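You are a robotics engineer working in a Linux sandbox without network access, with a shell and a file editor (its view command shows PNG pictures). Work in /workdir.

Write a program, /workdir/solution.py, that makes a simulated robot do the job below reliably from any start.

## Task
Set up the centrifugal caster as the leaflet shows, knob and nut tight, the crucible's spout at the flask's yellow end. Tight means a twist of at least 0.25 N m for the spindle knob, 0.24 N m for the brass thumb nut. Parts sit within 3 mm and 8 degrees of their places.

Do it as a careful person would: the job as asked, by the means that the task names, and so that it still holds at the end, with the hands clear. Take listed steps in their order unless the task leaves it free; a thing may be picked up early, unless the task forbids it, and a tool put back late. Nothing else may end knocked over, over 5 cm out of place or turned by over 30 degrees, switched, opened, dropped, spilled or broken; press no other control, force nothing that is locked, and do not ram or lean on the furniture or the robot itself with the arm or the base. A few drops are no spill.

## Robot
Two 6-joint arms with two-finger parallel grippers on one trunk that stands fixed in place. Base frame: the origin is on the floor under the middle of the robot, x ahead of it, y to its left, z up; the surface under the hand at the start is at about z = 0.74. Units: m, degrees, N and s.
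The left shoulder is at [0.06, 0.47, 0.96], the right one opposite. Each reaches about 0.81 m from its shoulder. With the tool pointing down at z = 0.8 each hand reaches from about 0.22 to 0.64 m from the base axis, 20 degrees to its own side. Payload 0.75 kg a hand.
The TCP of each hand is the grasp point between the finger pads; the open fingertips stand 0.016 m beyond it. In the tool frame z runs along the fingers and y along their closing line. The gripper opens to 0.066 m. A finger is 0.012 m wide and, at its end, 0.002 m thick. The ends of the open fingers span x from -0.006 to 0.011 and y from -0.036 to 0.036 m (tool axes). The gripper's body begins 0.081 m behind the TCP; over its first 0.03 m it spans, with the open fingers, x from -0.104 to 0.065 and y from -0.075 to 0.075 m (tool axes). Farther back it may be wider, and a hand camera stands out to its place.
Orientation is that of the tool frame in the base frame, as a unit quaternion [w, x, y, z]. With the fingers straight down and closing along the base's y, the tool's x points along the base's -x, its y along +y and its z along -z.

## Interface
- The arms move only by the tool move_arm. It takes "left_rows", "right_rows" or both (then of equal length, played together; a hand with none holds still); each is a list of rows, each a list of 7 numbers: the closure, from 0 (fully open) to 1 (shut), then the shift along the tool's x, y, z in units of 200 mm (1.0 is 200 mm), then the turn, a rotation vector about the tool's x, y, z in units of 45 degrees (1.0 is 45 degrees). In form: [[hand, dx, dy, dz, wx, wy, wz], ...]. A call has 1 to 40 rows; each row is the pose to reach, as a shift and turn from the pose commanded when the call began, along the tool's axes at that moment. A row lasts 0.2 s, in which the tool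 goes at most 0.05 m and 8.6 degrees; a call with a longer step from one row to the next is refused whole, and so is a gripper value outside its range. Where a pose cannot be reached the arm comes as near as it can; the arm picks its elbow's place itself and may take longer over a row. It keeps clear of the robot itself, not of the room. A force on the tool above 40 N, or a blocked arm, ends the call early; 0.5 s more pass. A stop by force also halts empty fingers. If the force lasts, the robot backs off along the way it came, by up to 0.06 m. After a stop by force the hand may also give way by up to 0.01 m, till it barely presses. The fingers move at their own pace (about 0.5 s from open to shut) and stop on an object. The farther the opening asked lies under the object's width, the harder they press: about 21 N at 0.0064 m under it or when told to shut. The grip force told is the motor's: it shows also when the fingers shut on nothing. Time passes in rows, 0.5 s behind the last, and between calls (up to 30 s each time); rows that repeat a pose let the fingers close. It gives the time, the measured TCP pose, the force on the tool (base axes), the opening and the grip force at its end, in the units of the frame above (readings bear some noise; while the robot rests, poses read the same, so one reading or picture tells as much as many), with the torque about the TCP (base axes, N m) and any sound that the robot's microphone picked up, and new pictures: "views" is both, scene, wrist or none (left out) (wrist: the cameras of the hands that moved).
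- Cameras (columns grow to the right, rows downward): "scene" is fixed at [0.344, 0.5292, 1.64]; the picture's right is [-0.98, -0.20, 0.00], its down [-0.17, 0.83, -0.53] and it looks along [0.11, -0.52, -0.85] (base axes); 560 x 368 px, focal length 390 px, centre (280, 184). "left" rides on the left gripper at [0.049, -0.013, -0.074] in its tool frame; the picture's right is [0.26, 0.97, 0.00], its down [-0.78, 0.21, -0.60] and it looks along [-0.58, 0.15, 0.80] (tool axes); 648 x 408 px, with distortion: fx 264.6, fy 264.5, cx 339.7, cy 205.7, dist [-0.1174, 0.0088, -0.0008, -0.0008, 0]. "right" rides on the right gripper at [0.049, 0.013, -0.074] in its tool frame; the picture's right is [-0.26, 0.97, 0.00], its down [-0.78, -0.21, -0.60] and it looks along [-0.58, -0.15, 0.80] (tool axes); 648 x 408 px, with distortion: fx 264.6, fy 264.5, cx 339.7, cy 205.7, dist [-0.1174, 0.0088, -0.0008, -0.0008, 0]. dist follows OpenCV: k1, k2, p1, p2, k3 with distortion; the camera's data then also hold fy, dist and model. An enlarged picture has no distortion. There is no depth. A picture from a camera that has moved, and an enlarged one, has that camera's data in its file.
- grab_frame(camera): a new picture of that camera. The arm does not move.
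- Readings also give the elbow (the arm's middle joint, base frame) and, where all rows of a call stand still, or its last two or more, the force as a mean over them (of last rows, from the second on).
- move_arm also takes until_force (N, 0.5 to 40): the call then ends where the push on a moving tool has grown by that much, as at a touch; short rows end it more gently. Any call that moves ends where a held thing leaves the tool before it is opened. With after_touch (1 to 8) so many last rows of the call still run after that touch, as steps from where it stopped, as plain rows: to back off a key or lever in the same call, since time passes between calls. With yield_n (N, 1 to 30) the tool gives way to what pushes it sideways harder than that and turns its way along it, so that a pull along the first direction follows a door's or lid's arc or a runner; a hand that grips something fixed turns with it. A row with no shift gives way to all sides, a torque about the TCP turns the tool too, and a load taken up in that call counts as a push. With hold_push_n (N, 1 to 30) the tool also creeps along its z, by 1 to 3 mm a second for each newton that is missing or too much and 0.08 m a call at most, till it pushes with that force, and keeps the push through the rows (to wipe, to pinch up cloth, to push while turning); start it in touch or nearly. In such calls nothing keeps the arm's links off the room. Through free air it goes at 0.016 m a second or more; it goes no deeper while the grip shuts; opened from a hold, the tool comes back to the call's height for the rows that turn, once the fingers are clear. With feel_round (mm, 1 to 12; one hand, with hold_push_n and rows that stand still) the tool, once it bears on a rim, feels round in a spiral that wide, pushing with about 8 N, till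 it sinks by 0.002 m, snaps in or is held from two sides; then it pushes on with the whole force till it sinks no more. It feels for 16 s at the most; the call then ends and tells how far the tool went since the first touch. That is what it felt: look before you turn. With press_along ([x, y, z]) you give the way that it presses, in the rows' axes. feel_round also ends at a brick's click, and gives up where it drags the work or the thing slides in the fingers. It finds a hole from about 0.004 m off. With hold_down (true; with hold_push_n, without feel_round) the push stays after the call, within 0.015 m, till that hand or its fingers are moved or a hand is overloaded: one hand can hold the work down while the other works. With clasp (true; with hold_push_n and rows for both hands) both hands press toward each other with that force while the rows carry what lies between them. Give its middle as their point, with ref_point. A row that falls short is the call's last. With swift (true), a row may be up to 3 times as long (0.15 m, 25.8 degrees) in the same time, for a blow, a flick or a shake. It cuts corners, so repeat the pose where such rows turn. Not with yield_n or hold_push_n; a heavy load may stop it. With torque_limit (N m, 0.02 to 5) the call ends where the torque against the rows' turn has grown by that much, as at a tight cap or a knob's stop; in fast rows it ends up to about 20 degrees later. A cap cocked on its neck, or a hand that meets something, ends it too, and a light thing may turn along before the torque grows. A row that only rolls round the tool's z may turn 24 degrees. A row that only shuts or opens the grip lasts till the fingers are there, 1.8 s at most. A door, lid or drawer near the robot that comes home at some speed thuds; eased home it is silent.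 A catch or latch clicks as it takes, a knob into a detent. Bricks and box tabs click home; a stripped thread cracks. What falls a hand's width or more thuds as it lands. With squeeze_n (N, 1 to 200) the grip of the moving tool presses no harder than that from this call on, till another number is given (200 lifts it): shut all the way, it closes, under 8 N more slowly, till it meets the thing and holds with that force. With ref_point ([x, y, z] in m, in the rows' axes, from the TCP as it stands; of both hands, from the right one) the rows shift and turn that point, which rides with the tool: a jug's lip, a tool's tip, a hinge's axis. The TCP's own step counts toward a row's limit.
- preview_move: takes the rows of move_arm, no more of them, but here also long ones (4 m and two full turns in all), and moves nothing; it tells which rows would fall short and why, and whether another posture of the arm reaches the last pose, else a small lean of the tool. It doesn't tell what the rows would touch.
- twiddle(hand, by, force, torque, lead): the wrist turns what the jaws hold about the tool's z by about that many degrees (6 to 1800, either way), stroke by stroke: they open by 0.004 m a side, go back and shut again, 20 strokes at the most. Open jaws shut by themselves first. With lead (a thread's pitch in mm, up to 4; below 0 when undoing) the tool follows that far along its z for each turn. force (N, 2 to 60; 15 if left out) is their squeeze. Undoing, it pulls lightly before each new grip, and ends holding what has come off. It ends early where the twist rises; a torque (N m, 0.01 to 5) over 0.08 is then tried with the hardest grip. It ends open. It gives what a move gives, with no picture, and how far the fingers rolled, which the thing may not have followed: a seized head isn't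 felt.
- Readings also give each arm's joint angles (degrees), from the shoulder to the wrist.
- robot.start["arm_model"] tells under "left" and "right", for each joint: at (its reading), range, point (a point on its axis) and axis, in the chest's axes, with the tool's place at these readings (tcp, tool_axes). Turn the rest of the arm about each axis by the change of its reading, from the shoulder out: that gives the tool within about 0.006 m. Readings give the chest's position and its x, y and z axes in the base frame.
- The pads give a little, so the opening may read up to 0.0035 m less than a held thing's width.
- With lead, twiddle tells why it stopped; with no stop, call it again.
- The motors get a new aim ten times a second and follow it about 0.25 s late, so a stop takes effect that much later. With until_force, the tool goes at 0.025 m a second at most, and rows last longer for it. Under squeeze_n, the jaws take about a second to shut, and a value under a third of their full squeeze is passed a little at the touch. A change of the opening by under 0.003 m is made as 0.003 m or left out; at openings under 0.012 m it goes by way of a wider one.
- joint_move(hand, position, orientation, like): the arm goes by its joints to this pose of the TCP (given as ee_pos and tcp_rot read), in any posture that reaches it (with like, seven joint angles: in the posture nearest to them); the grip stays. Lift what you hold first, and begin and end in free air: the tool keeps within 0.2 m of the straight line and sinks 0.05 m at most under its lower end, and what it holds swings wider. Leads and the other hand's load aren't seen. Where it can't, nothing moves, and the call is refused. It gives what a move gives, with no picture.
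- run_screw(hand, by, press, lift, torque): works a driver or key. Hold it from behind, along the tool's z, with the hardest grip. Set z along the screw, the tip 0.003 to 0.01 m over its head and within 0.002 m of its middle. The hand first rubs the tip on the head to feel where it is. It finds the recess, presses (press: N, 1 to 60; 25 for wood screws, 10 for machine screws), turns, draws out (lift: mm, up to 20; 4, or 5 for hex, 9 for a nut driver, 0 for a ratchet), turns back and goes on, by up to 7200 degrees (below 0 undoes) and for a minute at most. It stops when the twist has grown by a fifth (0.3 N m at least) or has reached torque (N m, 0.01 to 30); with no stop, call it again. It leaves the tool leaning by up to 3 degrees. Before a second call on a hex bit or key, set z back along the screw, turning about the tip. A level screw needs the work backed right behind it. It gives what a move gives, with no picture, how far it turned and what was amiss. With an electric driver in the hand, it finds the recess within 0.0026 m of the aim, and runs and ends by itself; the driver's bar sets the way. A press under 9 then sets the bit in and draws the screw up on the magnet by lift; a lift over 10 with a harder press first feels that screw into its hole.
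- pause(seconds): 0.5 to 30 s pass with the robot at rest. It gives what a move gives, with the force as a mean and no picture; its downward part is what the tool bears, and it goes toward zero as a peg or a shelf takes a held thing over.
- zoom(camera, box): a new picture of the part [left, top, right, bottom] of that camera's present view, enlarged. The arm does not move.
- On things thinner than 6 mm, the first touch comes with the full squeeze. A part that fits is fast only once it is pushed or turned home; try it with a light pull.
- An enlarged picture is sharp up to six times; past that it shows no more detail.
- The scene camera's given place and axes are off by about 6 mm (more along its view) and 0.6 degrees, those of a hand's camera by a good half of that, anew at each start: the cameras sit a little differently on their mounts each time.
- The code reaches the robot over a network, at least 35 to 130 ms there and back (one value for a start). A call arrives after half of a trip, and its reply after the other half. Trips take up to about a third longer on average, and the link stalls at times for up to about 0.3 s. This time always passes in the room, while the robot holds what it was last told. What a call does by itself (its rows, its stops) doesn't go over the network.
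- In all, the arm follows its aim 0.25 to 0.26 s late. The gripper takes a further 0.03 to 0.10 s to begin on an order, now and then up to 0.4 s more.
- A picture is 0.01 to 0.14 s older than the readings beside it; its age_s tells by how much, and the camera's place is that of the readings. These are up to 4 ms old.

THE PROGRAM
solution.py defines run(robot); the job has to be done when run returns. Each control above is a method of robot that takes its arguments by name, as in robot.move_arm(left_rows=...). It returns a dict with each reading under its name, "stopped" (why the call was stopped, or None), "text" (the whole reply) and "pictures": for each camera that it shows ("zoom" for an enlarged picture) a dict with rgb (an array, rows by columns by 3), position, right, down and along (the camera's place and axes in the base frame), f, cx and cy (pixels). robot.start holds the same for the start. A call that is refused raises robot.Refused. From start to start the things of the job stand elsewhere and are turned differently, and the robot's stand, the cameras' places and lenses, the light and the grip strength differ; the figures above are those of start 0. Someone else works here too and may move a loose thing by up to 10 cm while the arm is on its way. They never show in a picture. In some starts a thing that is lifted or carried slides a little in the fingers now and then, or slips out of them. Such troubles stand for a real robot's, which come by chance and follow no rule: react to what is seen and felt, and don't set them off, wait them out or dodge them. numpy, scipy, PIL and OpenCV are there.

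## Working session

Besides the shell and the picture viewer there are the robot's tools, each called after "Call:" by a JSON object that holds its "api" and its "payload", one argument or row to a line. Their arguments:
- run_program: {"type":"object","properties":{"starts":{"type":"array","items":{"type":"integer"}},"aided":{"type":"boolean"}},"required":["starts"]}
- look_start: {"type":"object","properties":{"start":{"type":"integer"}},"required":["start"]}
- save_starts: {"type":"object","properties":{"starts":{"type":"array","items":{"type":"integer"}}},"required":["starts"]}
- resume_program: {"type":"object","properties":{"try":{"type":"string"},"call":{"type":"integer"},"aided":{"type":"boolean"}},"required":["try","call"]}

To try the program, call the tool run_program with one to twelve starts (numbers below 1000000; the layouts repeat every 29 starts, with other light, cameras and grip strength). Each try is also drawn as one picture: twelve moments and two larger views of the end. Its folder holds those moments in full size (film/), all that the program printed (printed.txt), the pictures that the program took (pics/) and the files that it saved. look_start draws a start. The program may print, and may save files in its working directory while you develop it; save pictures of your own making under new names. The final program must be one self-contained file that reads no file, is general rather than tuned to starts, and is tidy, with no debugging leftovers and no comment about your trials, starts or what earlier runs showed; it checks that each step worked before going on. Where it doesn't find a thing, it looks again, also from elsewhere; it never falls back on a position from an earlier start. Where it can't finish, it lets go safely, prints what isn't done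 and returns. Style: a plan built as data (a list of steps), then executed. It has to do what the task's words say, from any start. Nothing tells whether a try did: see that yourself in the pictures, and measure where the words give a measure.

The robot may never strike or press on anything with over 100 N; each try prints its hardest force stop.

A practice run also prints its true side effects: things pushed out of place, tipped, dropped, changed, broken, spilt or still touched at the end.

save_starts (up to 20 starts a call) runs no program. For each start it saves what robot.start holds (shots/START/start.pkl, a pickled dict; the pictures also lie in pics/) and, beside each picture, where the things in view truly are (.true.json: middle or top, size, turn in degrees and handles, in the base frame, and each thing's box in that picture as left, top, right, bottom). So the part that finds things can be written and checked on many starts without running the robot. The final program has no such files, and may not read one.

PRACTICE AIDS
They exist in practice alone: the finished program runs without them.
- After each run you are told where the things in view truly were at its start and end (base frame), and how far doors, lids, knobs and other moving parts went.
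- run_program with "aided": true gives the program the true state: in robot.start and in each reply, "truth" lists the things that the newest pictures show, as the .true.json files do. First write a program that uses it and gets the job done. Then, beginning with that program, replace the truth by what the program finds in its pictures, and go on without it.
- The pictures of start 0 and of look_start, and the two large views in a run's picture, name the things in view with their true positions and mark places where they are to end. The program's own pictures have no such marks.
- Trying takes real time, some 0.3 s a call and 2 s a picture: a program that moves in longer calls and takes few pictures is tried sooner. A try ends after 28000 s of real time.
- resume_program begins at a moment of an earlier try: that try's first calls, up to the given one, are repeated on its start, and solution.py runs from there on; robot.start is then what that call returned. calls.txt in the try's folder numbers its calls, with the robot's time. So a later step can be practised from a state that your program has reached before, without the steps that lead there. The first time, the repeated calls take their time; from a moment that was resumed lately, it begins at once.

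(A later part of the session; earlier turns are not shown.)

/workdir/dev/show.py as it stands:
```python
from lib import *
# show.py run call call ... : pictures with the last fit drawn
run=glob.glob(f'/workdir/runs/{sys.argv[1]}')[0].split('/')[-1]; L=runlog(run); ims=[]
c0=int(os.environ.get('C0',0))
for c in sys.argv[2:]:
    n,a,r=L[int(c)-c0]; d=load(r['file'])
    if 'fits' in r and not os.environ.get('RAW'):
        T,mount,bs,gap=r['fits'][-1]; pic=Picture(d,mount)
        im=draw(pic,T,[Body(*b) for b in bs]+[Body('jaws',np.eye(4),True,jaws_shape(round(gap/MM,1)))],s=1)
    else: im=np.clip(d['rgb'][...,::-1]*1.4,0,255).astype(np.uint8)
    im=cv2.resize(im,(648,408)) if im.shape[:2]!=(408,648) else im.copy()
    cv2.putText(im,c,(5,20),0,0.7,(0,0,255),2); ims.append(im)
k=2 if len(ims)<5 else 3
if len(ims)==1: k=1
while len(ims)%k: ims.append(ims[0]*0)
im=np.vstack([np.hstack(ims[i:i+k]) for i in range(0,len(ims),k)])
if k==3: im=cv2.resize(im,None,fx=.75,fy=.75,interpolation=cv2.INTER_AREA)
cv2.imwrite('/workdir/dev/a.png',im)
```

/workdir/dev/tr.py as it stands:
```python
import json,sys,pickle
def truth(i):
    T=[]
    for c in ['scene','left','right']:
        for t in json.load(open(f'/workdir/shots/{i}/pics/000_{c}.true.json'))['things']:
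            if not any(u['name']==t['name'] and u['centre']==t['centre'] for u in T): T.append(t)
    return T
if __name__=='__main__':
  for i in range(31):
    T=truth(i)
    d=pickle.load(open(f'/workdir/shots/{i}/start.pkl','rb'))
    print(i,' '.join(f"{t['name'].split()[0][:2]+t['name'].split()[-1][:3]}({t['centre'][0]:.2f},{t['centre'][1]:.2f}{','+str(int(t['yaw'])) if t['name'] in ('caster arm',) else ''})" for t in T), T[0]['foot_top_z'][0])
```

```bash
cd /workdir; for s in 4 5 2 6; do echo S$s; grep INSPECT runs/025_start$s/log.txt | sed 's/true.*//' | awk '{printf "%s;", $0} END{print ""}' | sed 's/  INSPECT //g; s/miss //g'; done; awk '/TAKE crucible/{f=1} f' runs/025_start4/log.txt | grep -v 'arm ok=True' | cut -c1-200 | sed -n '18,62p'
```

```text
S4
arm (0.2 -0.0 1.2)(-0.6 -0.1 0.2) sup 0.82 ;collar (0.4 0.6 0.8)(0.1 -0.3 0.0) sup 0.84 ;knob (-0.0 0.2 1.2)(-0.2 -0.3 -0.8) sup 0.90 ;large weight (0.6 -0.2 0.2)(0.1 0.0 0.0) sup 0.93 ;large weight (0.3 -0.5 0.2)(0.1 0.2 0.0) sup 0.94 ;small weight (0.5 -0.4 0.5)(0.1 0.2 -0.0) sup 0.76 ;nut (0.2 0.1 1.1)(0.0 -0.1 0.1) sup 0.99 ;cradle (-0.2 -0.5 0.5)(-0.1 1.4 -0.2) sup 0.95 ;carriage (0.2 -0.4 -0.2)(0.4 -0.0 0.1) sup 0.73 ;crucible (-1.5 1.8 1.9)(-0.0 0.0 -0.1) sup 0.89 ;crucible (-0.8 1.3 1.9)(-0.0 0.0 0.1) sup 0.89 ;flask (-0.9 1.8 1.3)(2.4 -0.2 3.1) sup 0.87 ;
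S5
arm (0.2 0.2 1.0)(-0.2 0.0 0.4) sup 0.83 ;collar (-0.2 -1.0 1.0)(0.2 -0.3 -0.0) sup 0.84 ;knob (0.3 -0.0 1.4)(0.2 0.2 0.2) sup 0.97 ;large weight (0.3 0.3 0.1)(0.1 0.1 0.0) sup 0.91 ;large weight (-0.8 -0.2 0.2)(0.3 0.4 -0.0) sup 0.79 ;small weight (-0.1 -0.2 0.4)(-0.0 0.4 0.0) sup 0.75 ;nut (-0.0 -0.0 1.1)(0.3 0.4 0.2) sup 0.99 ;cradle (1.1 0.7 0.5)(0.3 -0.6 -0.1) sup 0.94 ;carriage (0.4 0.4 0.5)(-0.2 -0.1 0.0) sup 0.73 ;crucible (0.1 1.6 2.7)(-0.0 -0.0 0.4) sup 0.89 ;crucible (0.4 1.2 2.6)(-0.2 0.0 -0.3) sup 0.89 ;crucible (-0.2 1.7 2.8)(-0.1 -0.1 -0.4) sup 0.87 ;crucible (0.0 1.0 2.7)(-0.2 -0.0 -0.3) sup 0.88 ;crucible (0.2 1.3 2.6)(-0.2 -0.0 -0.3) sup 0.88 ;
S2
arm (0.1 -0.0 1.2)(0.0 -0.2 0.3) sup 0.86 ;collar (0.4 0.6 1.2)(-0.1 -0.1 0.0) sup 0.88 ;knob (0.2 -0.1 1.3)(0.1 0.1 0.5) sup 0.97 ;large weight (0.6 -0.7 0.2)(0.2 0.3 0.0) sup 0.90 ;large weight (-0.1 -0.3 0.3)(0.1 0.2 0.0) sup 0.74 ;small weight (0.3 -0.8 0.4)(0.1 0.0 -0.0) sup 0.77 ;nut (-0.1 0.2 1.1)(0.2 0.0 0.3) sup 1.00 ;cradle (0.4 -0.4 -0.5)(-0.1 0.2 -0.0) sup 0.94 ;carriage (-0.5 0.3 0.2)(-0.0 0.4 -0.1) sup 0.75 ;crucible (-1.5 0.4 2.3)(0.3 0.1 -0.2) sup 0.89 ;crucible (-1.5 0.3 2.2)(0.4 0.1 0.0) sup 0.90 ;crucible (-1.2 0.1 2.3)(0.3 0.1 -0.1) sup 0.89 ;crucible (-0.9 0.7 2.3)(0.3 0.1 0.1) sup 0.89 ;
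S6
arm (1.8 -0.0 0.1)(0.3 -0.0 0.7) sup 0.76 ;collar (-0.1 -0.7 1.0)(-0.2 0.2 0.0) sup 0.80 ;knob (-0.0 -0.4 1.3)(0.1 -0.0 1.5) sup 0.94 ;large weight (0.7 -0.8 -0.1)(-2.0 -2.9 0.0) sup 0.82 ;large weight (0.9 -0.1 0.2)(0.0 0.3 0.0) sup 0.73 ;small weight (0.5 -0.6 0.6)(0.1 0.3 -0.0) sup 0.66 ;nut (-0.3 0.2 1.2)(0.3 0.3 -0.2) sup 0.98 ;cradle (0.9 0.5 0.0)(-0.1 -0.4 -0.1) sup 0.93 ;carriage (-0.2 -0.6 0.3)(0.2 0.2 -0.2) sup 0.64 ;crucible (0.2 2.0 2.6)(0.1 0.1 -0.5) sup 0.84 ;crucible (-0.2 1.9 2.4)(-0.0 0.1 -0.7) sup 0.84 ;crucible (-0.0 1.5 2.4)(-0.1 0.2 -0.6) sup 0.85 ;crucible (0.6 2.1 2.4)(-0.0 0.2 -0.3) sup 0.83 ;crucible (0.1 1.7 2.5)(-0.1 0.2 -0.1) sup 0.86 ;
  680 r follow 2 to (461.7 -64.0 881.3) miss (0.0 0.1 -1.3)(-0.1 0.1 -0.0) F(-5.9 -5.2 -2.4) M[0.15, -0.15, -0.05] gap 37.1/33.1
  681 r pic189 held crucible sup 0.82/253 change (-0.0 0.1 -0.1)(-0.1 -0.0 0.0) at (462.2 -65.2 847.6) tilt 0.1 true [[0.457, -0.068, 0.862] y-90.0 t0 z[0.844, 0.88]]
  682 r follow 3 to (461.6 -63.9 871.2) miss (-0.2 -1.0 -2.5)(-0.1 0.1 0.2) F(-5.7 -4.2 -4.2) M[0.19, -0.14, -0.01] gap 37.1/33.4
  683 r pic190 held crucible sup 0.77/253 change (0.1 -0.0 -0.1)(0.0 0.3 0.1) at (461.8 -66.6 836.2) tilt 0.4 true [[0.456, -0.07, 0.851] y-89.0 t0 z[0.832, 0.869]]
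  684 r rub 0.0 (0.1 -0.7 3.8)->(0.6 1.1 1.1) tilt 0.4 F(-7.8 -8.9 4.3) M[0.29, -0.03, 0.01] gap 37.1/33.1
  685 r pic191 held crucible sup 0.80/253 change (-0.0 0.0 -0.0)(-0.0 -0.0 0.0) at (462.8 -64.2 833.1) tilt 0.5 true [[0.457, -0.067, 0.848] y-90.0 t1 z[0.829, 0.866]]
  686 r rub 3.5 (1.0 1.6 0.9)->(0.6 0.5 -6.5) tilt 0.3 F(1.8 1.5 5.0) M[0.09, 0.0, -0.04] gap 37.1/33.1
  687 r pic192 held crucible sup 0.78/253 change (0.2 0.0 -0.2)(0.0 0.3 0.0) at (462.6 -64.7 825.7) tilt 0.5 true [[0.457, -0.068, 0.84] y-90.0 t0 z[0.822, 0.858]]
  688 r follow 2 to (461.5 -63.9 854.0) miss (1.1 0.2 4.4)(0.3 -0.1 -0.2) F(0.1 -0.6 0.5) M[-0.02, 0.0, -0.08] gap 37.1/33.1
  689 r follow 2 to (461.5 -63.9 854.0) miss (1.2 0.1 4.3)(0.3 -0.2 -0.1) F(7.6 7.6 5.5) M[-0.35, 0.32, 0.06] gap 37.1/33.0
  690 r follow 2 to (461.5 -63.9 854.0) miss (1.2 0.4 4.1)(0.5 -0.3 -0.2) F(-2.7 -3.2 -0.6) M[0.13, -0.15, 0.03] gap 37.1/33.1
  691 r follow 2 to (461.5 -63.9 854.0) miss (0.7 0.1 4.2)(0.4 -0.2 -0.0) F(-2.4 -3.0 -1.6) M[0.2, -0.18, -0.01] gap 37.1/32.5
  692 r follow 2 to (461.5 -63.9 854.0) miss (0.8 0.1 4.2)(0.3 -0.2 0.0) F(1.4 1.5 -0.7) M[-0.04, 0.12, 0.0] gap 37.1/32.8
  693 r follow 2 to (461.5 -63.9 854.0) miss (0.9 0.1 4.4)(0.3 -0.2 -0.0) F(-8.2 -8.7 -2.3) M[0.17, -0.14, -0.04] gap 37.1/33.0
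  694 r follow 2 to (461.5 -63.9 854.0) miss (0.8 0.1 4.4)(0.3 -0.2 0.0) F(-3.7 -3.9 -1.2) M[0.03, 0.01, 0.0] gap 37.1/32.7
  695 r follow 2 to (461.5 -63.9 854.0) miss (1.1 0.2 4.4)(0.3 -0.2 0.0) F(-7.5 -7.7 -2.6) M[0.13, -0.17, 0.04] gap 37.1/33.1
  696 r pic193 held crucible sup 0.77/253 change (0.3 0.1 -0.1)(-0.2 0.7 0.0) at (463.2 -64.7 826.0) tilt 0.5 true [[0.457, -0.068, 0.84] y-90.0 t0 z[0.822, 0.858]]
  697 r follow 1 to (461.6 -64.0 860.0) miss (1.2 0.4 -1.5)(0.1 0.0 -0.2) F(2.9 2.6 -2.4) M[-0.17, 0.09, 0.04] gap 37.1/33.3
  698 r follow 2 to (461.6 -64.0 854.0) miss (1.6 0.4 4.3)(0.2 -0.2 -0.1) F(-0.4 -1.6 4.1) M[-0.17, 0.19, 0.02] gap 37.1/33.4
  699 r follow 2 to (461.6 -64.0 854.0) miss (1.6 0.6 4.4)(0.2 -0.3 -0.1) F(0.8 -0.1 5.7) M[-0.16, 0.29, 0.01] gap 37.1/32.8
  700 r follow 2 to (461.6 -64.0 854.0) miss (1.5 0.4 4.4)(0.3 -0.3 -0.1) F(1.5 1.4 1.5) M[-0.18, 0.21, 0.01] gap 37.1/33.2
  701 r follow 2 to (461.6 -64.0 854.0) miss (1.4 0.4 4.4)(0.3 -0.3 -0.1) F(6.2 5.1 5.6) M[-0.29, 0.34, 0.09] gap 37.1/33.2
  702 r follow 2 to (461.6 -64.0 854.0) miss (1.4 0.4 4.6)(0.3 -0.3 -0.1) F(-0.6 -0.6 -0.8) M[-0.09, 0.21, 0.01] gap 37.1/33.5
  703 r follow 2 to (461.6 -64.0 854.0) miss (1.1 0.1 4.8)(0.2 -0.3 -0.1) F(-8.2 -7.0 -2.9) M[0.2, -0.12, -0.04] gap 37.1/33.3
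  704 r follow 2 to (461.6 -64.0 854.0) miss (1.3 0.4 4.4)(0.3 -0.4 -0.1) F(1.9 1.7 -0.7) M[-0.14, 0.2, 0.04] gap 37.1/33.0
  705 r follow 2 to (461.6 -64.0 854.0) miss (1.2 0.7 5.7)(0.2 -0.3 -0.0) F(-5.6 -5.9 -2.0) M[0.01, 0.08, -0.02] gap 37.1/33.4
  706 r pic194 held crucible sup 0.79/253 change (0.2 0.1 0.0)(-0.2 0.5 -0.1) at (463.8 -64.6 827.3) tilt 0.5 true [[0.458, -0.067, 0.842] y-90.0 t0 z[0.823, 0.86]]
  707 r follow 1 to (461.7 -64.1 860.1) miss (1.0 0.8 -0.4)(-0.0 -0.1 0.0) F(7.2 7.0 0.0) M[-0.13, 0.21, 0.05] gap 37.1/33.0
  708 r follow 2 to (461.7 -64.1 854.1) miss (1.0 0.4 4.0)(0.3 0.0 -0.1) F(7.9 6.8 6.2) M[-0.32, 0.36, 0.01] gap 37.1/33.1
  709 r pic195 held crucible sup 0.76/253 change (0.1 0.0 -0.1)(-0.1 0.4 0.0) at (463.2 -64.7 825.6) tilt 0.2 true [[0.458, -0.068, 0.84] y-90.0 t0 z[0.822, 0.858]]
  710 r follow 1 to (461.6 -64.3 860.0) miss (0.9 0.0 -1.8)(-0.1 -0.0 -0.1) F(8.5 7.7 1.1) M[-0.19, 0.23, -0.01] gap 37.1/32.9
  711 r follow 2 to (461.6 -64.3 854.0) miss (1.0 0.2 4.2)(0.2 -0.2 -0.2) F(-3.5 -3.8 -0.3) M[-0.11, 0.09, 0.03] gap 37.1/33.4
  712 r follow 2 to (461.6 -64.3 854.0) miss (1.2 0.4 4.2)(0.3 -0.2 -0.0) F(2.7 1.5 1.4) M[-0.22, 0.24, 0.0] gap 37.1/33.4
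  713 r follow 2 to (461.6 -64.3 854.0) miss (1.3 0.6 4.2)(0.3 -0.2 -0.0) F(-2.3 -2.1 2.8) M[0.04, -0.04, 0.03] gap 37.1/33.3
  714 r follow 2 to (461.6 -64.3 854.0) miss (1.2 0.6 4.2)(0.5 -0.4 -0.1) F(1.8 1.8 3.9) M[-0.04, 0.06, 0.02] gap 37.1/33.2
  715 r follow 2 to (461.6 -64.3 854.0) miss (1.0 0.3 4.3)(0.3 -0.4 0.0) F(-0.1 -0.6 0.2) M[0.03, 0.01, 0.01] gap 37.1/32.7
  716 r follow 2 to (461.6 -64.3 854.0) miss (0.9 0.2 4.5)(0.2 -0.3 0.0) F(-8.5 -8.5 -2.0) M[0.18, -0.15, -0.01] gap 37.1/32.0
  717 r follow 2 to (461.6 -64.3 854.0) miss (1.2 0.6 4.3)(0.3 -0.3 0.0) F(1.3 2.1 1.2) M[-0.12, 0.25, -0.01] gap 37.1/33.1
  718 r follow 2 to (461.6 -64.3 854.0) miss (1.2 0.5 4.2)(0.3 -0.4 -0.0) F(-2.0 -3.2 -0.2) M[0.16, -0.09, -0.08] gap 37.1/33.2
  719 r pic196 held crucible sup 0.76/253 change (0.3 0.0 -0.0)(-0.1 0.5 0.0) at (463.6 -64.6 826.1) tilt 0.7 true [[0.458, -0.068, 0.84] y-90.0 t0 z[0.822, 0.858]]
  720 r follow 1 to (461.6 -64.3 860.1) miss (0.8 -0.4 -0.9)(0.1 0.0 0.1) F(8.4 6.7 0.3) M[-0.2, 0.11, 0.01] gap 37.1/32.8
  721 r follow 2 to (461.6 -64.3 854.1) miss (1.3 -0.1 3.9)(0.2 -0.2 0.0) F(3.3 1.7 3.8) M[-0.33, 0.28, 0.03] gap 37.1/33.3
  722 r pic197 held crucible sup 0.79/253 change (-0.0 0.0 -0.0)(0.0 -0.0 0.0) at (463.7 -65.1 825.6) tilt 0.6 true [[0.458, -0.068, 0.84] y-90.0 t1 z[0.822, 0.858]]
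  723 r follow 1 to (461.7 -64.4 860.0) miss (0.1 0.0 -1.3)(0.1 -0.1 0.0) F(3.3 2.4 0.1) M[-0.08, 0.21, 0.01] gap 37.1/33.6
  724 r follow 2 to (461.7 -64.4 854.0) miss (0.7 0.2 4.2)(0.1 -0.3 0.0) F(2.1 2.7 4.1) M[-0.27, 0.25, 0.0] gap 37.1/33.4
```

```bash
cd /workdir/dev && cat cal.py t23.py; python3 -c "
from tr import truth
for t in truth(4):
  if t['name'] in ('crucible','plaster flask','brass thumb nut'): print(t)"; grep -B2 'INSPECT crucible' ../runs/025_start4/log.txt | cut -c1-100;  grep -B1 'INSPECT flask' ../runs/025_start4/log.txt | cut -c1-100; python3 show.py 025_start4 681 687 745 843
```

```text
from lib import *
from scipy.optimize import least_squares
def views(runs,name,held=None,every=1):
    out=[]
    for run in runs:
        for c,(n,a,r) in enumerate(runlog(run)):
            for T,mount,bs,gap in r.get('fits',[])[-1:]:
                b=[x for x in bs if x[0]==name and (held is None or x[2]==held)]
                if b: out.append(NS(run=run,c=c,file=r['file'],T=T,mount=mount,B=b[0][1],held=b[0][2],gap=gap,others=[x for x in bs if x is not b[0]]))
    return out[::every]
def calibrate(V,build,p0,prior=2.0,rounds=4,tie=None):
    p=np.array(p0,float)
    for v in V: v.pic=Picture(load(v.file),v.mount); v.scr=[Body('jaws',np.eye(4),True,jaws_shape(round(v.gap/MM,1)))]+[Body(*x) for x in v.others]
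    for rnd in range(rounds):
        S=build(p); D=np.array([(build(p+1e-7*e).edges[:,:3]-S.edges[:,:3])/1e-7 for e in np.eye(len(p))])
        from scipy.spatial import cKDTree
        tree=cKDTree(S.edges[:,:3]); A=np.eye(len(p))/prior**2; g=(p0-p)/prior**2; sups=[]
        for v in V:
            b=Body('x',v.B,v.held,S); fit([v.pic],v.T,slack(),{b:slack(3,3,0.5,2)},v.scr,8); v.B=b.T; sups.append(b.support); v.body=b
            pts,uv,nm=outline(v.pic,v.T,b,v.scr,900); w=max(1.0,5/1.6**rnd); stride=1+(w>2.5)
            off,st=v.pic.edges_across(uv,nm,stride,6); sh=st*np.exp(-.5*(off/w)**2); sh*=st/(sh.sum(1,keepdims=True)+.15)/(1.5*w)**2
            C=in_camera(v.pic,v.T,b); X=apply(C,pts); own=(np.c_[nm,-(nm*X[:,:2]).sum(1)/X[:,2]]*v.pic.f/X[:,2:])@C[:3,:3]
            J=np.c_[own,np.cross(pts,own),np.einsum('pnk,nk->np',D[:,tree.query(pts)[1]],own)]
            M=J.T@(J*sh.sum(1)[:,None]); y=J.T@(sh*off).sum(1); M[:6,:6]+=np.diag(1/slack(3,3,.5,2)**2)
            K=M[6:,:6]@np.linalg.inv(M[:6,:6]); A+=M[6:,6:]-K@M[:6,6:]; g+=y[6:]-K@y[:6]
        p=p+np.linalg.solve(A,g); print(rnd,'sup %.2f min %.2f'%(np.mean(sups),min(sups)),p.round(2),flush=True)
    return p
def sheet(V,k=3,gain=1.0):
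    ims=[cv2.resize(draw(v.pic,v.T,[v.body],v.scr,s=1,gain=gain),(648,408)) for v in V]
    while len(ims)%k: ims.append(ims[0]*0)
    cv2.imwrite('/workdir/dev/a.png',np.vstack([np.hstack(ims[i:i+k]) for i in range(0,len(ims),k)]))
from cal import *
def build(p):
    X,Y,H,r0,r1,z1,r2,z2,r3,z3,hr,hz,hc,sr,sz,sx,sy,szz,srr,pr=p
    s = Shape(3)
    s.loft([oblong(e - X, X - e, e - Y, Y - e, z, 3 - 0.9 * e) for e, z in ((2.5, 0), (0.75, 0.75), (0, 2.5), (0, H-2.5), (0.75, H-.75), (2.5, H))], soft=range(6))
    s.lathe([(r0, H), (r1, z1), (r2, z2), (r3, z3)], soft=(1, 2, 3))
    s.spacing = 1.5
    s.lathe([(hr, 50), (hr, hz), (hc, 62)], sides=32, soft=(0,))
    s.spacing = 1
    s.lathe([(sr, 62), (sr, sz), (5, sz+1.5)], sides=16, soft=(1, 2))
    for x, y, z in oblong(-sx, sx, -sy, sy, szz):
        s.mark(circle(srr, z, x, y, 16))
    return add_pin(add_pin(s, 0, 0, pr, 70.5, 100), 24, 0, 3, 62, 71)
V=views(['019_start5','019_start2','016_start4','016_start18','016_start12'],'base'); V=[v for v in V if v.c<112 and v.c>12]; print(len(V))
calibrate(V,build,[80,70,10,62.3,61,43,59.6,45.6,48,50,36.3,61.2,35.5,5.8,70.5,67.8,57.8,10.3,4,5],rounds=6)
print([round((v.B[2,3]-BENCH)*1e3,1) for v in V])
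sheet([v for v in V if v.run=='019_start5' and v.c in (91,109)],2,1.2)
cv2.imwrite('/workdir/dev/a.png',np.vstack([cv2.imread('/workdir/dev/b.png'),cv2.imread('/workdir/dev/a.png')]))
{'name': 'crucible', 'centre': [0.307, -0.272, 0.758], 'size': [0.066, 0.038, 0.036], 'yaw': -110.0, 'tilt': 0, 'foot_top_z': [0.74, 0.776], 'box': [371, 270, 403, 305]}
{'name': 'plaster flask', 'centre': [0.523, -0.23, 0.771], 'size': [0.05, 0.05, 0.06], 'yaw': -119.0, 'tilt': 90, 'foot_top_z': [0.745, 0.797], 'box': [408, 203, 439, 233]}
{'name': 'brass thumb nut', 'centre': [0.232, 0.291, 0.747], 'size': [0.031, 0.031, 0.014], 'yaw': -29.0, 'tilt': 0, 'foot_top_z': [0.74, 0.754]}
  744 r pic199 arm ok=True sup 0.78/211 tool moved rel. (0.1 0.2 -0.3)(0.0 0.0 0.0)
  745 r pic200 crucible ok=True sup 0.89/254 tool moved rel. (-1.9 -1.4 -1.9)(0.0 -0.0 0.2)
  INSPECT crucible miss (-1.5 1.8 1.9)(-0.0 0.0 -0.1) sup 0.89 true [[0.458, -0.067, 0.84] y-90.0 t0
--
  802 r pic209 arm ok=True sup 0.74/207 tool moved rel. (0.1 0.1 -0.3)(0.0 0.0 0.0)
  803 r pic210 crucible ok=True sup 0.89/254 tool moved rel. (-1.5 -0.8 -1.8)(-0.0 -0.0 -0.0)
  INSPECT crucible miss (-0.8 1.3 1.9)(-0.0 0.0 0.1) sup 0.89 true [[0.457, -0.068, 0.84] y-90.0 t0 
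  840 r pic225 flask ok=True sup 0.87/392 tool moved rel. (0.5 -1.1 -1.1)(0.3 2.4 -3.1)
  INSPECT flask miss (-0.9 1.8 1.3)(2.4 -0.2 3.1) sup 0.87 true [[0.457, -0.136, 0.848] y-177.0 t90 Traceback (most recent call last):
  File "/workdir/dev/show.py", line 6, in <module>
    n,a,r=L[int(c)-c0]; d=load(r['file'])
                               ~^^^^^^^^
KeyError: 'file'
```

View /workdir/dev/a.png

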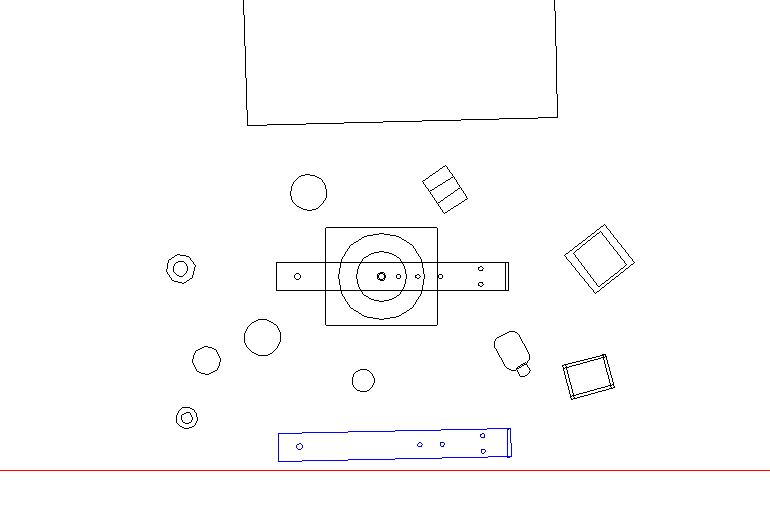

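```bash
cd /workdir/dev && python3 show.py 025_start4 681 687 745 840
```

```text
(no output)
```

View /workdir/dev/a.png

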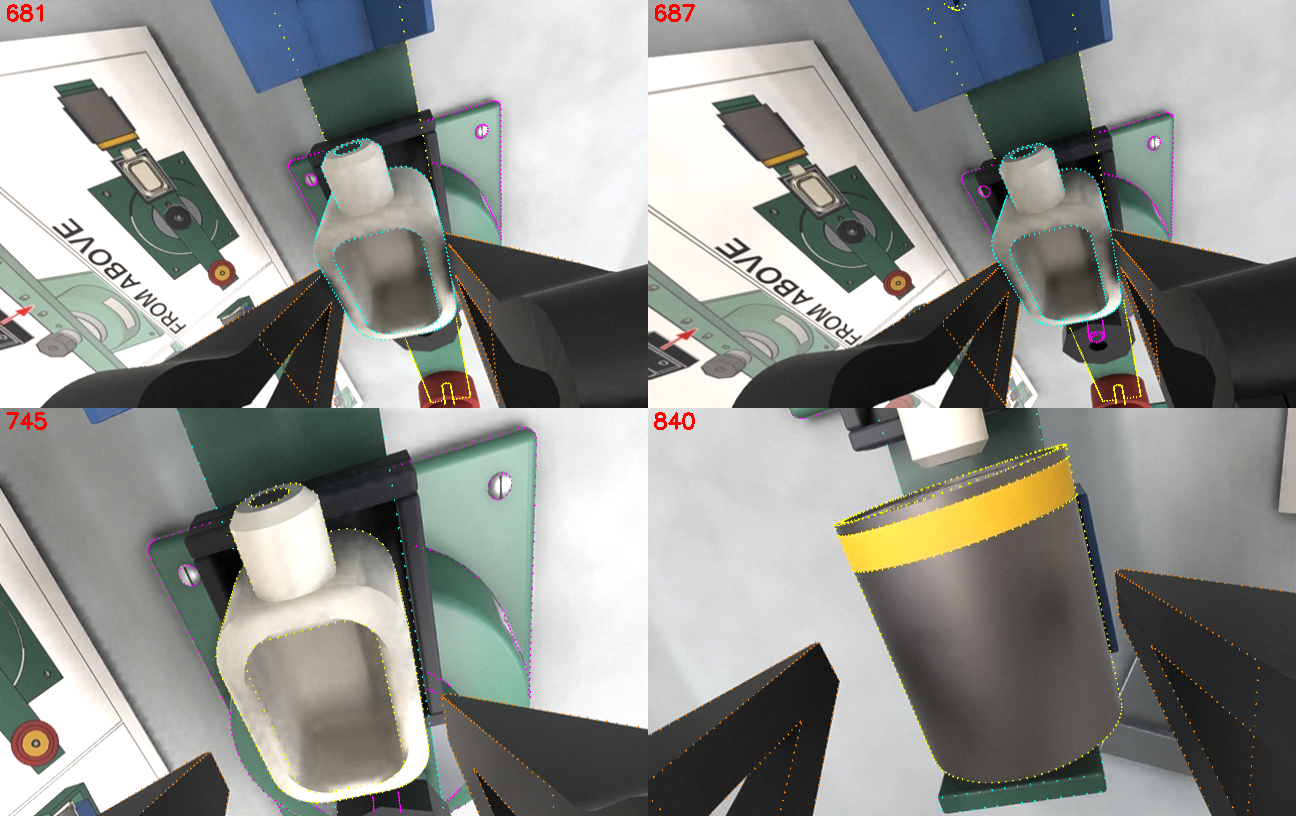

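```bash
cd /workdir && cat > dev/lg.sh <<'E'
#!/bin/bash
# lg.sh run first last [width]
awk -v a=$2 -v b=$3 '{ if ($1 ~ /^[0-9]+$/) n=$1; if (n>=a && n<=b) print }' /workdir/runs/$1/log.txt | sed 's/tool moved rel. //; s/the commanded pose is now the measured one//; s/(the readings are from after the stop)//' | cut -c1-${4:-175}
E
chmod +x dev/lg.sh; dev/lg.sh 025_start7 275 302; echo; grep -E '==|STOP|SOUND' runs/025_start5/log.txt | cut -c1-100 | head -22;  grep -E '==|STOP|SOUND' runs/025_start2/log.txt | cut -c1-100 | head -12
```

```text
  275 l grip 66 F(-6.4 6.0 -1.8) M[-0.08, -0.13, 0.06] gap 65.7/0.1
  276 l follow 15 to (598.1 295.5 817.1) miss (-10.3 5.4 -2.8)(0.5 1.7 3.3) F(0.4 0.5 -2.1) M[-0.05, -0.03, 0.02] gap 65.7/0.0
  277 l follow 2 to (598.1 295.5 817.1) miss (-9.2 3.3 -1.1)(0.5 1.4 2.8) F(6.8 -1.8 0.5) M[0.01, 0.16, 0.0] gap 65.7/0.1
  278 l follow 1 to (598.1 295.5 817.1) miss (-9.0 2.7 -5.7)(0.5 1.5 2.8) F(8.0 -3.0 -0.9) M[-0.07, -0.01, -0.02] gap 65.7/0.1
  279 l follow 2 to (598.1 295.5 817.1) miss (-10.5 2.5 -7.4)(0.5 2.0 2.8) F(0.8 0.1 -2.6) M[0.03, 0.07, 0.04] gap 65.7/0.0
  280 l follow 2 to (598.1 295.5 817.1) miss (-11.3 3.6 -10.6)(0.7 2.3 2.6) F(-1.4 0.1 -2.6) M[-0.08, -0.13, -0.04] gap 65.7/0.1
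fit the large weight: the left hand was held up
== RECOVER: call 280 t=461.5
  281 l follow 7 to (586.8 299.1 866.5) miss (-4.7 2.1 5.7)(0.2 0.4 2.5) F(1.0 -0.3 1.2) M[-0.05, 0.0, 0.0] gap 65.7/0.1
TAKE large weight l cost 0.1 w52 lean 4 cant 0 slant 0 at (595.4 296.2 740.0) to (512.7 228.0 814.8)
  282 l follow 6 to (598.1 295.5 817.1) miss (-10.7 3.1 -7.6)(0.5 2.0 2.7) F(4.6 -1.3 -1.3) M[0.0, 0.03, 0.01] gap 65.7/0.0
  283 l follow 2 to (598.1 295.5 817.1) miss (-9.7 2.9 -10.0)(0.4 1.7 2.5) F(7.1 -2.7 -1.7) M[-0.08, -0.14, 0.0] gap 65.7/0.1
  284 l follow 2 to (598.1 295.5 817.1) miss (-8.1 2.5 -7.7)(0.4 1.8 2.1) F(-2.9 0.3 -2.1) M[-0.02, -0.05, 0.02] gap 65.7/0.1
  285 l follow 2 to (598.1 295.5 817.1) miss (-6.3 2.8 -7.0)(0.4 1.3 2.0) F(10.6 -3.2 -1.3) M[0.01, 0.12, -0.02] gap 65.7/0.1
  286 l follow 1 to (598.1 295.5 817.1) miss (-6.6 3.0 -6.8)(0.5 1.4 2.0) F(4.0 -1.7 -2.8) M[0.0, 0.01, -0.01] gap 65.7/0.0
  287 l follow 1 to (598.1 295.5 817.1) miss (-5.6 2.9 -6.5)(0.4 1.1 2.0) F(5.7 -1.7 -1.9) M[-0.07, -0.14, 0.03] gap 65.7/0.0
  288 l pic91 large weight ok=True sup 0.99/180 (0.5 0.5 -1.5)(0.0 0.2 0.0)
  289 l follow 3 to (597.1 295.3 781.1) miss (-9.8 2.3 -9.8)(0.4 1.7 1.7) F(-2.5 1.8 -3.4) M[-0.02, -0.15, 0.01] gap 65.7/0.0
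  290 l follow 2 to (597.1 295.3 781.1) miss (-9.1 3.3 -8.9)(0.4 1.7 1.7) F(3.1 -0.2 -3.3) M[0.07, 0.11, -0.01] gap 65.7/0.0
  291 l follow 2 to (597.1 295.3 781.1) miss (-6.9 4.4 -5.2)(0.4 1.6 1.4) F(0.2 -0.8 -2.9) M[0.02, 0.02, 0.07] gap 65.7/0.0
  292 l follow 1 to (597.1 295.3 781.1) miss (-4.9 4.1 -4.2)(0.3 1.1 1.0) F(-3.3 2.4 -3.1) M[-0.07, -0.17, 0.01] gap 65.7/0.0
  293 l follow 1 to (597.1 295.3 781.1) miss (-4.5 1.5 -4.0)(0.3 0.8 1.0) F(2.5 -1.0 -1.8) M[-0.03, -0.03, -0.01] gap 65.7/0.0
  294 l pic92 large weight ok=True sup 1.00/180 (0.1 -0.1 -0.0)(-0.0 0.1 0.0)
  295 l follow 2 to (596.9 295.4 761.1) miss (-4.7 1.8 -4.6)(0.3 0.6 0.9) F(-0.3 0.4 -1.7) M[-0.04, -0.06, 0.02] gap 65.7/0.0
  296 l follow 1 to (596.9 295.4 761.1) miss (-5.2 1.6 -4.5)(0.2 0.7 0.9) F(0.3 -0.3 -1.5) M[0.01, 0.01, -0.01] gap 65.7/0.0
  297 l follow 1 to (596.9 295.4 761.1) miss (-5.1 1.8 -4.2)(0.2 0.7 0.5) F(7.0 -2.3 -3.6) M[-0.02, -0.04, -0.01] gap 65.7/0.0
  298 l follow 1 to (596.9 295.4 761.1) miss (-2.8 0.9 -1.1)(0.2 0.5 0.4) F(-4.0 1.5 -1.7) M[-0.08, -0.16, 0.0] gap 65.7/0.1
  299 l pic93 large weight ok=True sup 0.98/178 (-0.4 -0.2 -0.4)(0.0 0.1 0.0)
  300 l follow 2 to (597.1 295.7 757.2) miss (-1.5 0.4 -2.1)(0.2 0.3 0.6) F(-5.1 3.1 -1.3) M[-0.12, -0.12, 0.01] gap 65.7/0.0
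  301 l follow 1 to (597.1 295.7 757.2) miss (5.2 -2.6 13.9)(-0.5 -1.4 0.3) F(3.7 -1.4 1.2) M[0.1, 0.17, -0.02] gap 65.7/0.1
fit the large weight: the left hand was held up
== RECOVER: call 301 t=487.9
  302 l follow 7 to (602.3 293.1 831.1) miss (2.0 -0.7 18.2)(-0.4 -1.4 0.1) F(0.1 0.3 1.4) M[0.11, 0.16, -0.01] gap 65.7/0.1
TAKE large weight l cost 0.1 w52 lean 4 cant 0 slant 0 at (594.4 296.4 740.1) to (512.7 228.0 814.8)

== DONE find parts: call 58 t=85.8
== DONE make room for arm: call 58 t=85.8
== RECOVER: call 72 t=112.0
   STOPPED move_arm stopped in row 6 (left hand): the force on the tool passed its limit at 40 N (th
== RECOVER: call 75 t=117.4
   STOPPED move_arm stopped in row 8 (left hand): the arm was blocked; the commanded pose is now the
== RECOVER: call 76 t=119.4
   STOPPED move_arm stopped in row 6 (left hand): the force on the tool passed its limit at 40 N (th
== RECOVER: call 80 t=125.7
   STOPPED move_arm stopped in row 7 (left hand): the arm was blocked; the commanded pose is now the
== RECOVER: call 81 t=127.7
   STOPPED move_arm stopped in row 8 (left hand): the arm was blocked; the commanded pose is now the
== RECOVER: call 82 t=129.7
   STOPPED move_arm stopped in row 10 (left hand): the arm was blocked; the commanded pose is now th
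== RECOVER: call 83 t=132.2
== DONE fit arm: call 122 t=199.9
== DONE fit collar: call 147 t=236.7
== DONE fit knob: call 173 t=280.1
== DONE tighten knob: call 310 t=539.3
== DONE fit large weight: call 337 t=580.5
== DONE fit large weight: call 365 t=620.7
== DONE fit small weight: call 391 t=658.2
== DONE find parts: call 55 t=80.8
== RECOVER: call 73 t=110.8
== DONE make room for arm: call 148 t=202.4
== DONE fit arm: call 253 t=343.6
== DONE fit collar: call 349 t=477.9
== DONE fit knob: call 446 t=611.3
== DONE tighten knob: call 657 t=981.8
== RECOVER: call 722 t=1078.0
== DONE fit large weight: call 817 t=1217.0
== RECOVER: call 890 t=1320.9
== DONE fit large weight: call 925 t=1370.5
== DONE fit small weight: call 952 t=1410.4
```

```bash
cd /workdir && ls && wc -l src/* && cat dev/mk.sh dev/ed.py dev/full.py dev/lg.sh dev/jt.py
```

```text
bak
dev
pics
runs
shots
solution.py
src
start0
   94 src/a_geom.py
  113 src/b_shape.py
  122 src/c_parts.py
  175 src/d_fit.py
  321 src/e_hand.py
  116 src/f_find.py
  272 src/g_place.py
  201 src/h_grasp.py
  243 src/i_skills.py
  179 src/j_plan.py
 1836 total
#!/bin/bash
cd /workdir
if [ -z "$1" ]; then cat src/*.py > solution.py; else cat src/*.py dev/rec.py "$@" > solution.py; fi
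python3 -c "exec(open('solution.py').read())"
def sub(f,a,b,n=1):
    p='/workdir/'+(f if '/' in f else 'src/'+f); s=open(p).read()
    assert s.count(a)>=1,(f,a)
    assert n==0 or s.count(a)==n,(f,a,s.count(a))
    open(p,'w').write(s.replace(a,b))
def cut(f,a,b,new):
    "replace from the start of a up to (not including) b"
    p='/workdir/'+(f if '/' in f else 'src/'+f); s=open(p).read(); assert s.count(a)==1,(f,a,s.count(a)); i=s.index(a); j=s.index(b,i+1) if b else len(s)
    open(p,'w').write(s[:i]+new+s[j:])
@_wrap(Fitter,'inspect')
def _(old,P,h,part,seat):
    old(P,h,part,seat); m=between(seat.T,part.T); print(f'  INSPECT {part.name} miss {f1(m[:3],1e3)}{f1(m[3:],1/DEG)} sup {part.support:.2f} true {R.tr(part.name)}')
@_wrap(Fitter,'swing')
def _(old,P,h,part,g,a,b):
    t=old(P,h,part,g,a,b); print(f'  {R.n} swing {(b-a)/DEG:.0f} M {t} gap {h.gap*1e3:.1f}'); return t
@_wrap(Fitter,'grab')
def _(old,P,part,m):
    G=m.grasp.G; s=f"TAKE {part.name} {m.hand.side[0]} cost {m.cost:.1f} w{m.grasp.width*1e3:.0f} lean {np.arcsin(-G[2,0])/DEG:.0f} cant {np.arcsin(G[2,1])/DEG:.0f} slant {m.grasp.slant} at {f1(part.T[:3,3],1e3)} to {f1(m.goal[:3,3],1e3)}"
    print(s); return old(P,part,m)
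@_wrap(Job,'recover')
def _(old,P):
    keep(P,'RECOVER'); return old(P)
for _n in ('find','make_room_for','fit','tighten'):
    @_wrap(Job,_n)
    def _(old,P,task):
        try: return old(P,task)
        except (Trouble,R.Refused) as e:
            print(f'[{R.n}] {task.action} {task.part}: {str(e)[:90]}',file=R.out); R.troubles+=1
            if R.troubles>MAXTROUBLE: raise RuntimeError('too many troubles')
            raise
MAXTROUBLE=6; RESUME=None; LAST=99
def main(R):
    R.troubles=0; t0=time.time()
    if RESUME: P=restore(*RESUME[:2])
    else: P=Job(R); P.k=0
    if RESUME and len(RESUME)>2: P.recover()
    while P.k<min(LAST,len(PLAN)):
        task=PLAN[P.k]
        if not P.carry_out(task): break
        P.k+=1; keep(P,f'DONE {task.action} {task.part}')
    P.withdraw(); print(f'steps {P.k}/{len(PLAN)} calls {R.n} pics {R.npic} t={R.time:.0f} real {time.time()-t0:.0f} cpu {time.process_time():.0f}',file=R.out)
#!/bin/bash
# lg.sh run first last [width]
awk -v a=$2 -v b=$3 '{ if ($1 ~ /^[0-9]+$/) n=$1; if (n>=a && n<=b) print }' /workdir/runs/$1/log.txt | sed 's/tool moved rel. //; s/the commanded pose is now the measured one//; s/(the readings are from after the stop)//' | cut -c1-${4:-175}
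from lib import *
# jt.py run side first last : joint aims and results per call
def joints(run,side):
    L=runlog(run); st=L[0][2]; 
    class Rb: start=st
    if side not in st['pictures']: 
        st['pictures']=pickle.load(open('/workdir/shots/0/start.pkl','rb'))['pictures']
    h=Hand(Rb,side); aim=h.q; out=[]
    for c,(n,a,r) in enumerate(L):
        if n=='joint_move' and a['hand']==side:
            aim=np.delete(a['like'],2)*DEG*h.flip; h.read(r)
        elif n=='move_arm' and side+'_rows' in a:
            O=h.read_pose(aim); A=[joints_for(h.shoulder,O@step(np.array(x[1:])*slack(200,200,45,45))) for x in a[side+'_rows']]
            q0=h.q; h.read(r); out.append((c,q0,aim,np.array(A),h.q,r)); aim=A[-1] if not r['stopped'] else h.q
    return h,out
if __name__=='__main__':
    h,out=joints(sys.argv[1],sys.argv[2])
    f=lambda v:' '.join('%5.2f'%x for x in v/DEG)
    for c,q0,a0,A,q,r in out:
        if int(sys.argv[3])<=c<=int(sys.argv[4]): print(c,len(A),'push',f(A[-2 if len(A)>1 else -1]-q0),'| moved',f(q-q0),'| lag',f(q-A[-2 if len(A)>1 else -1]))
```

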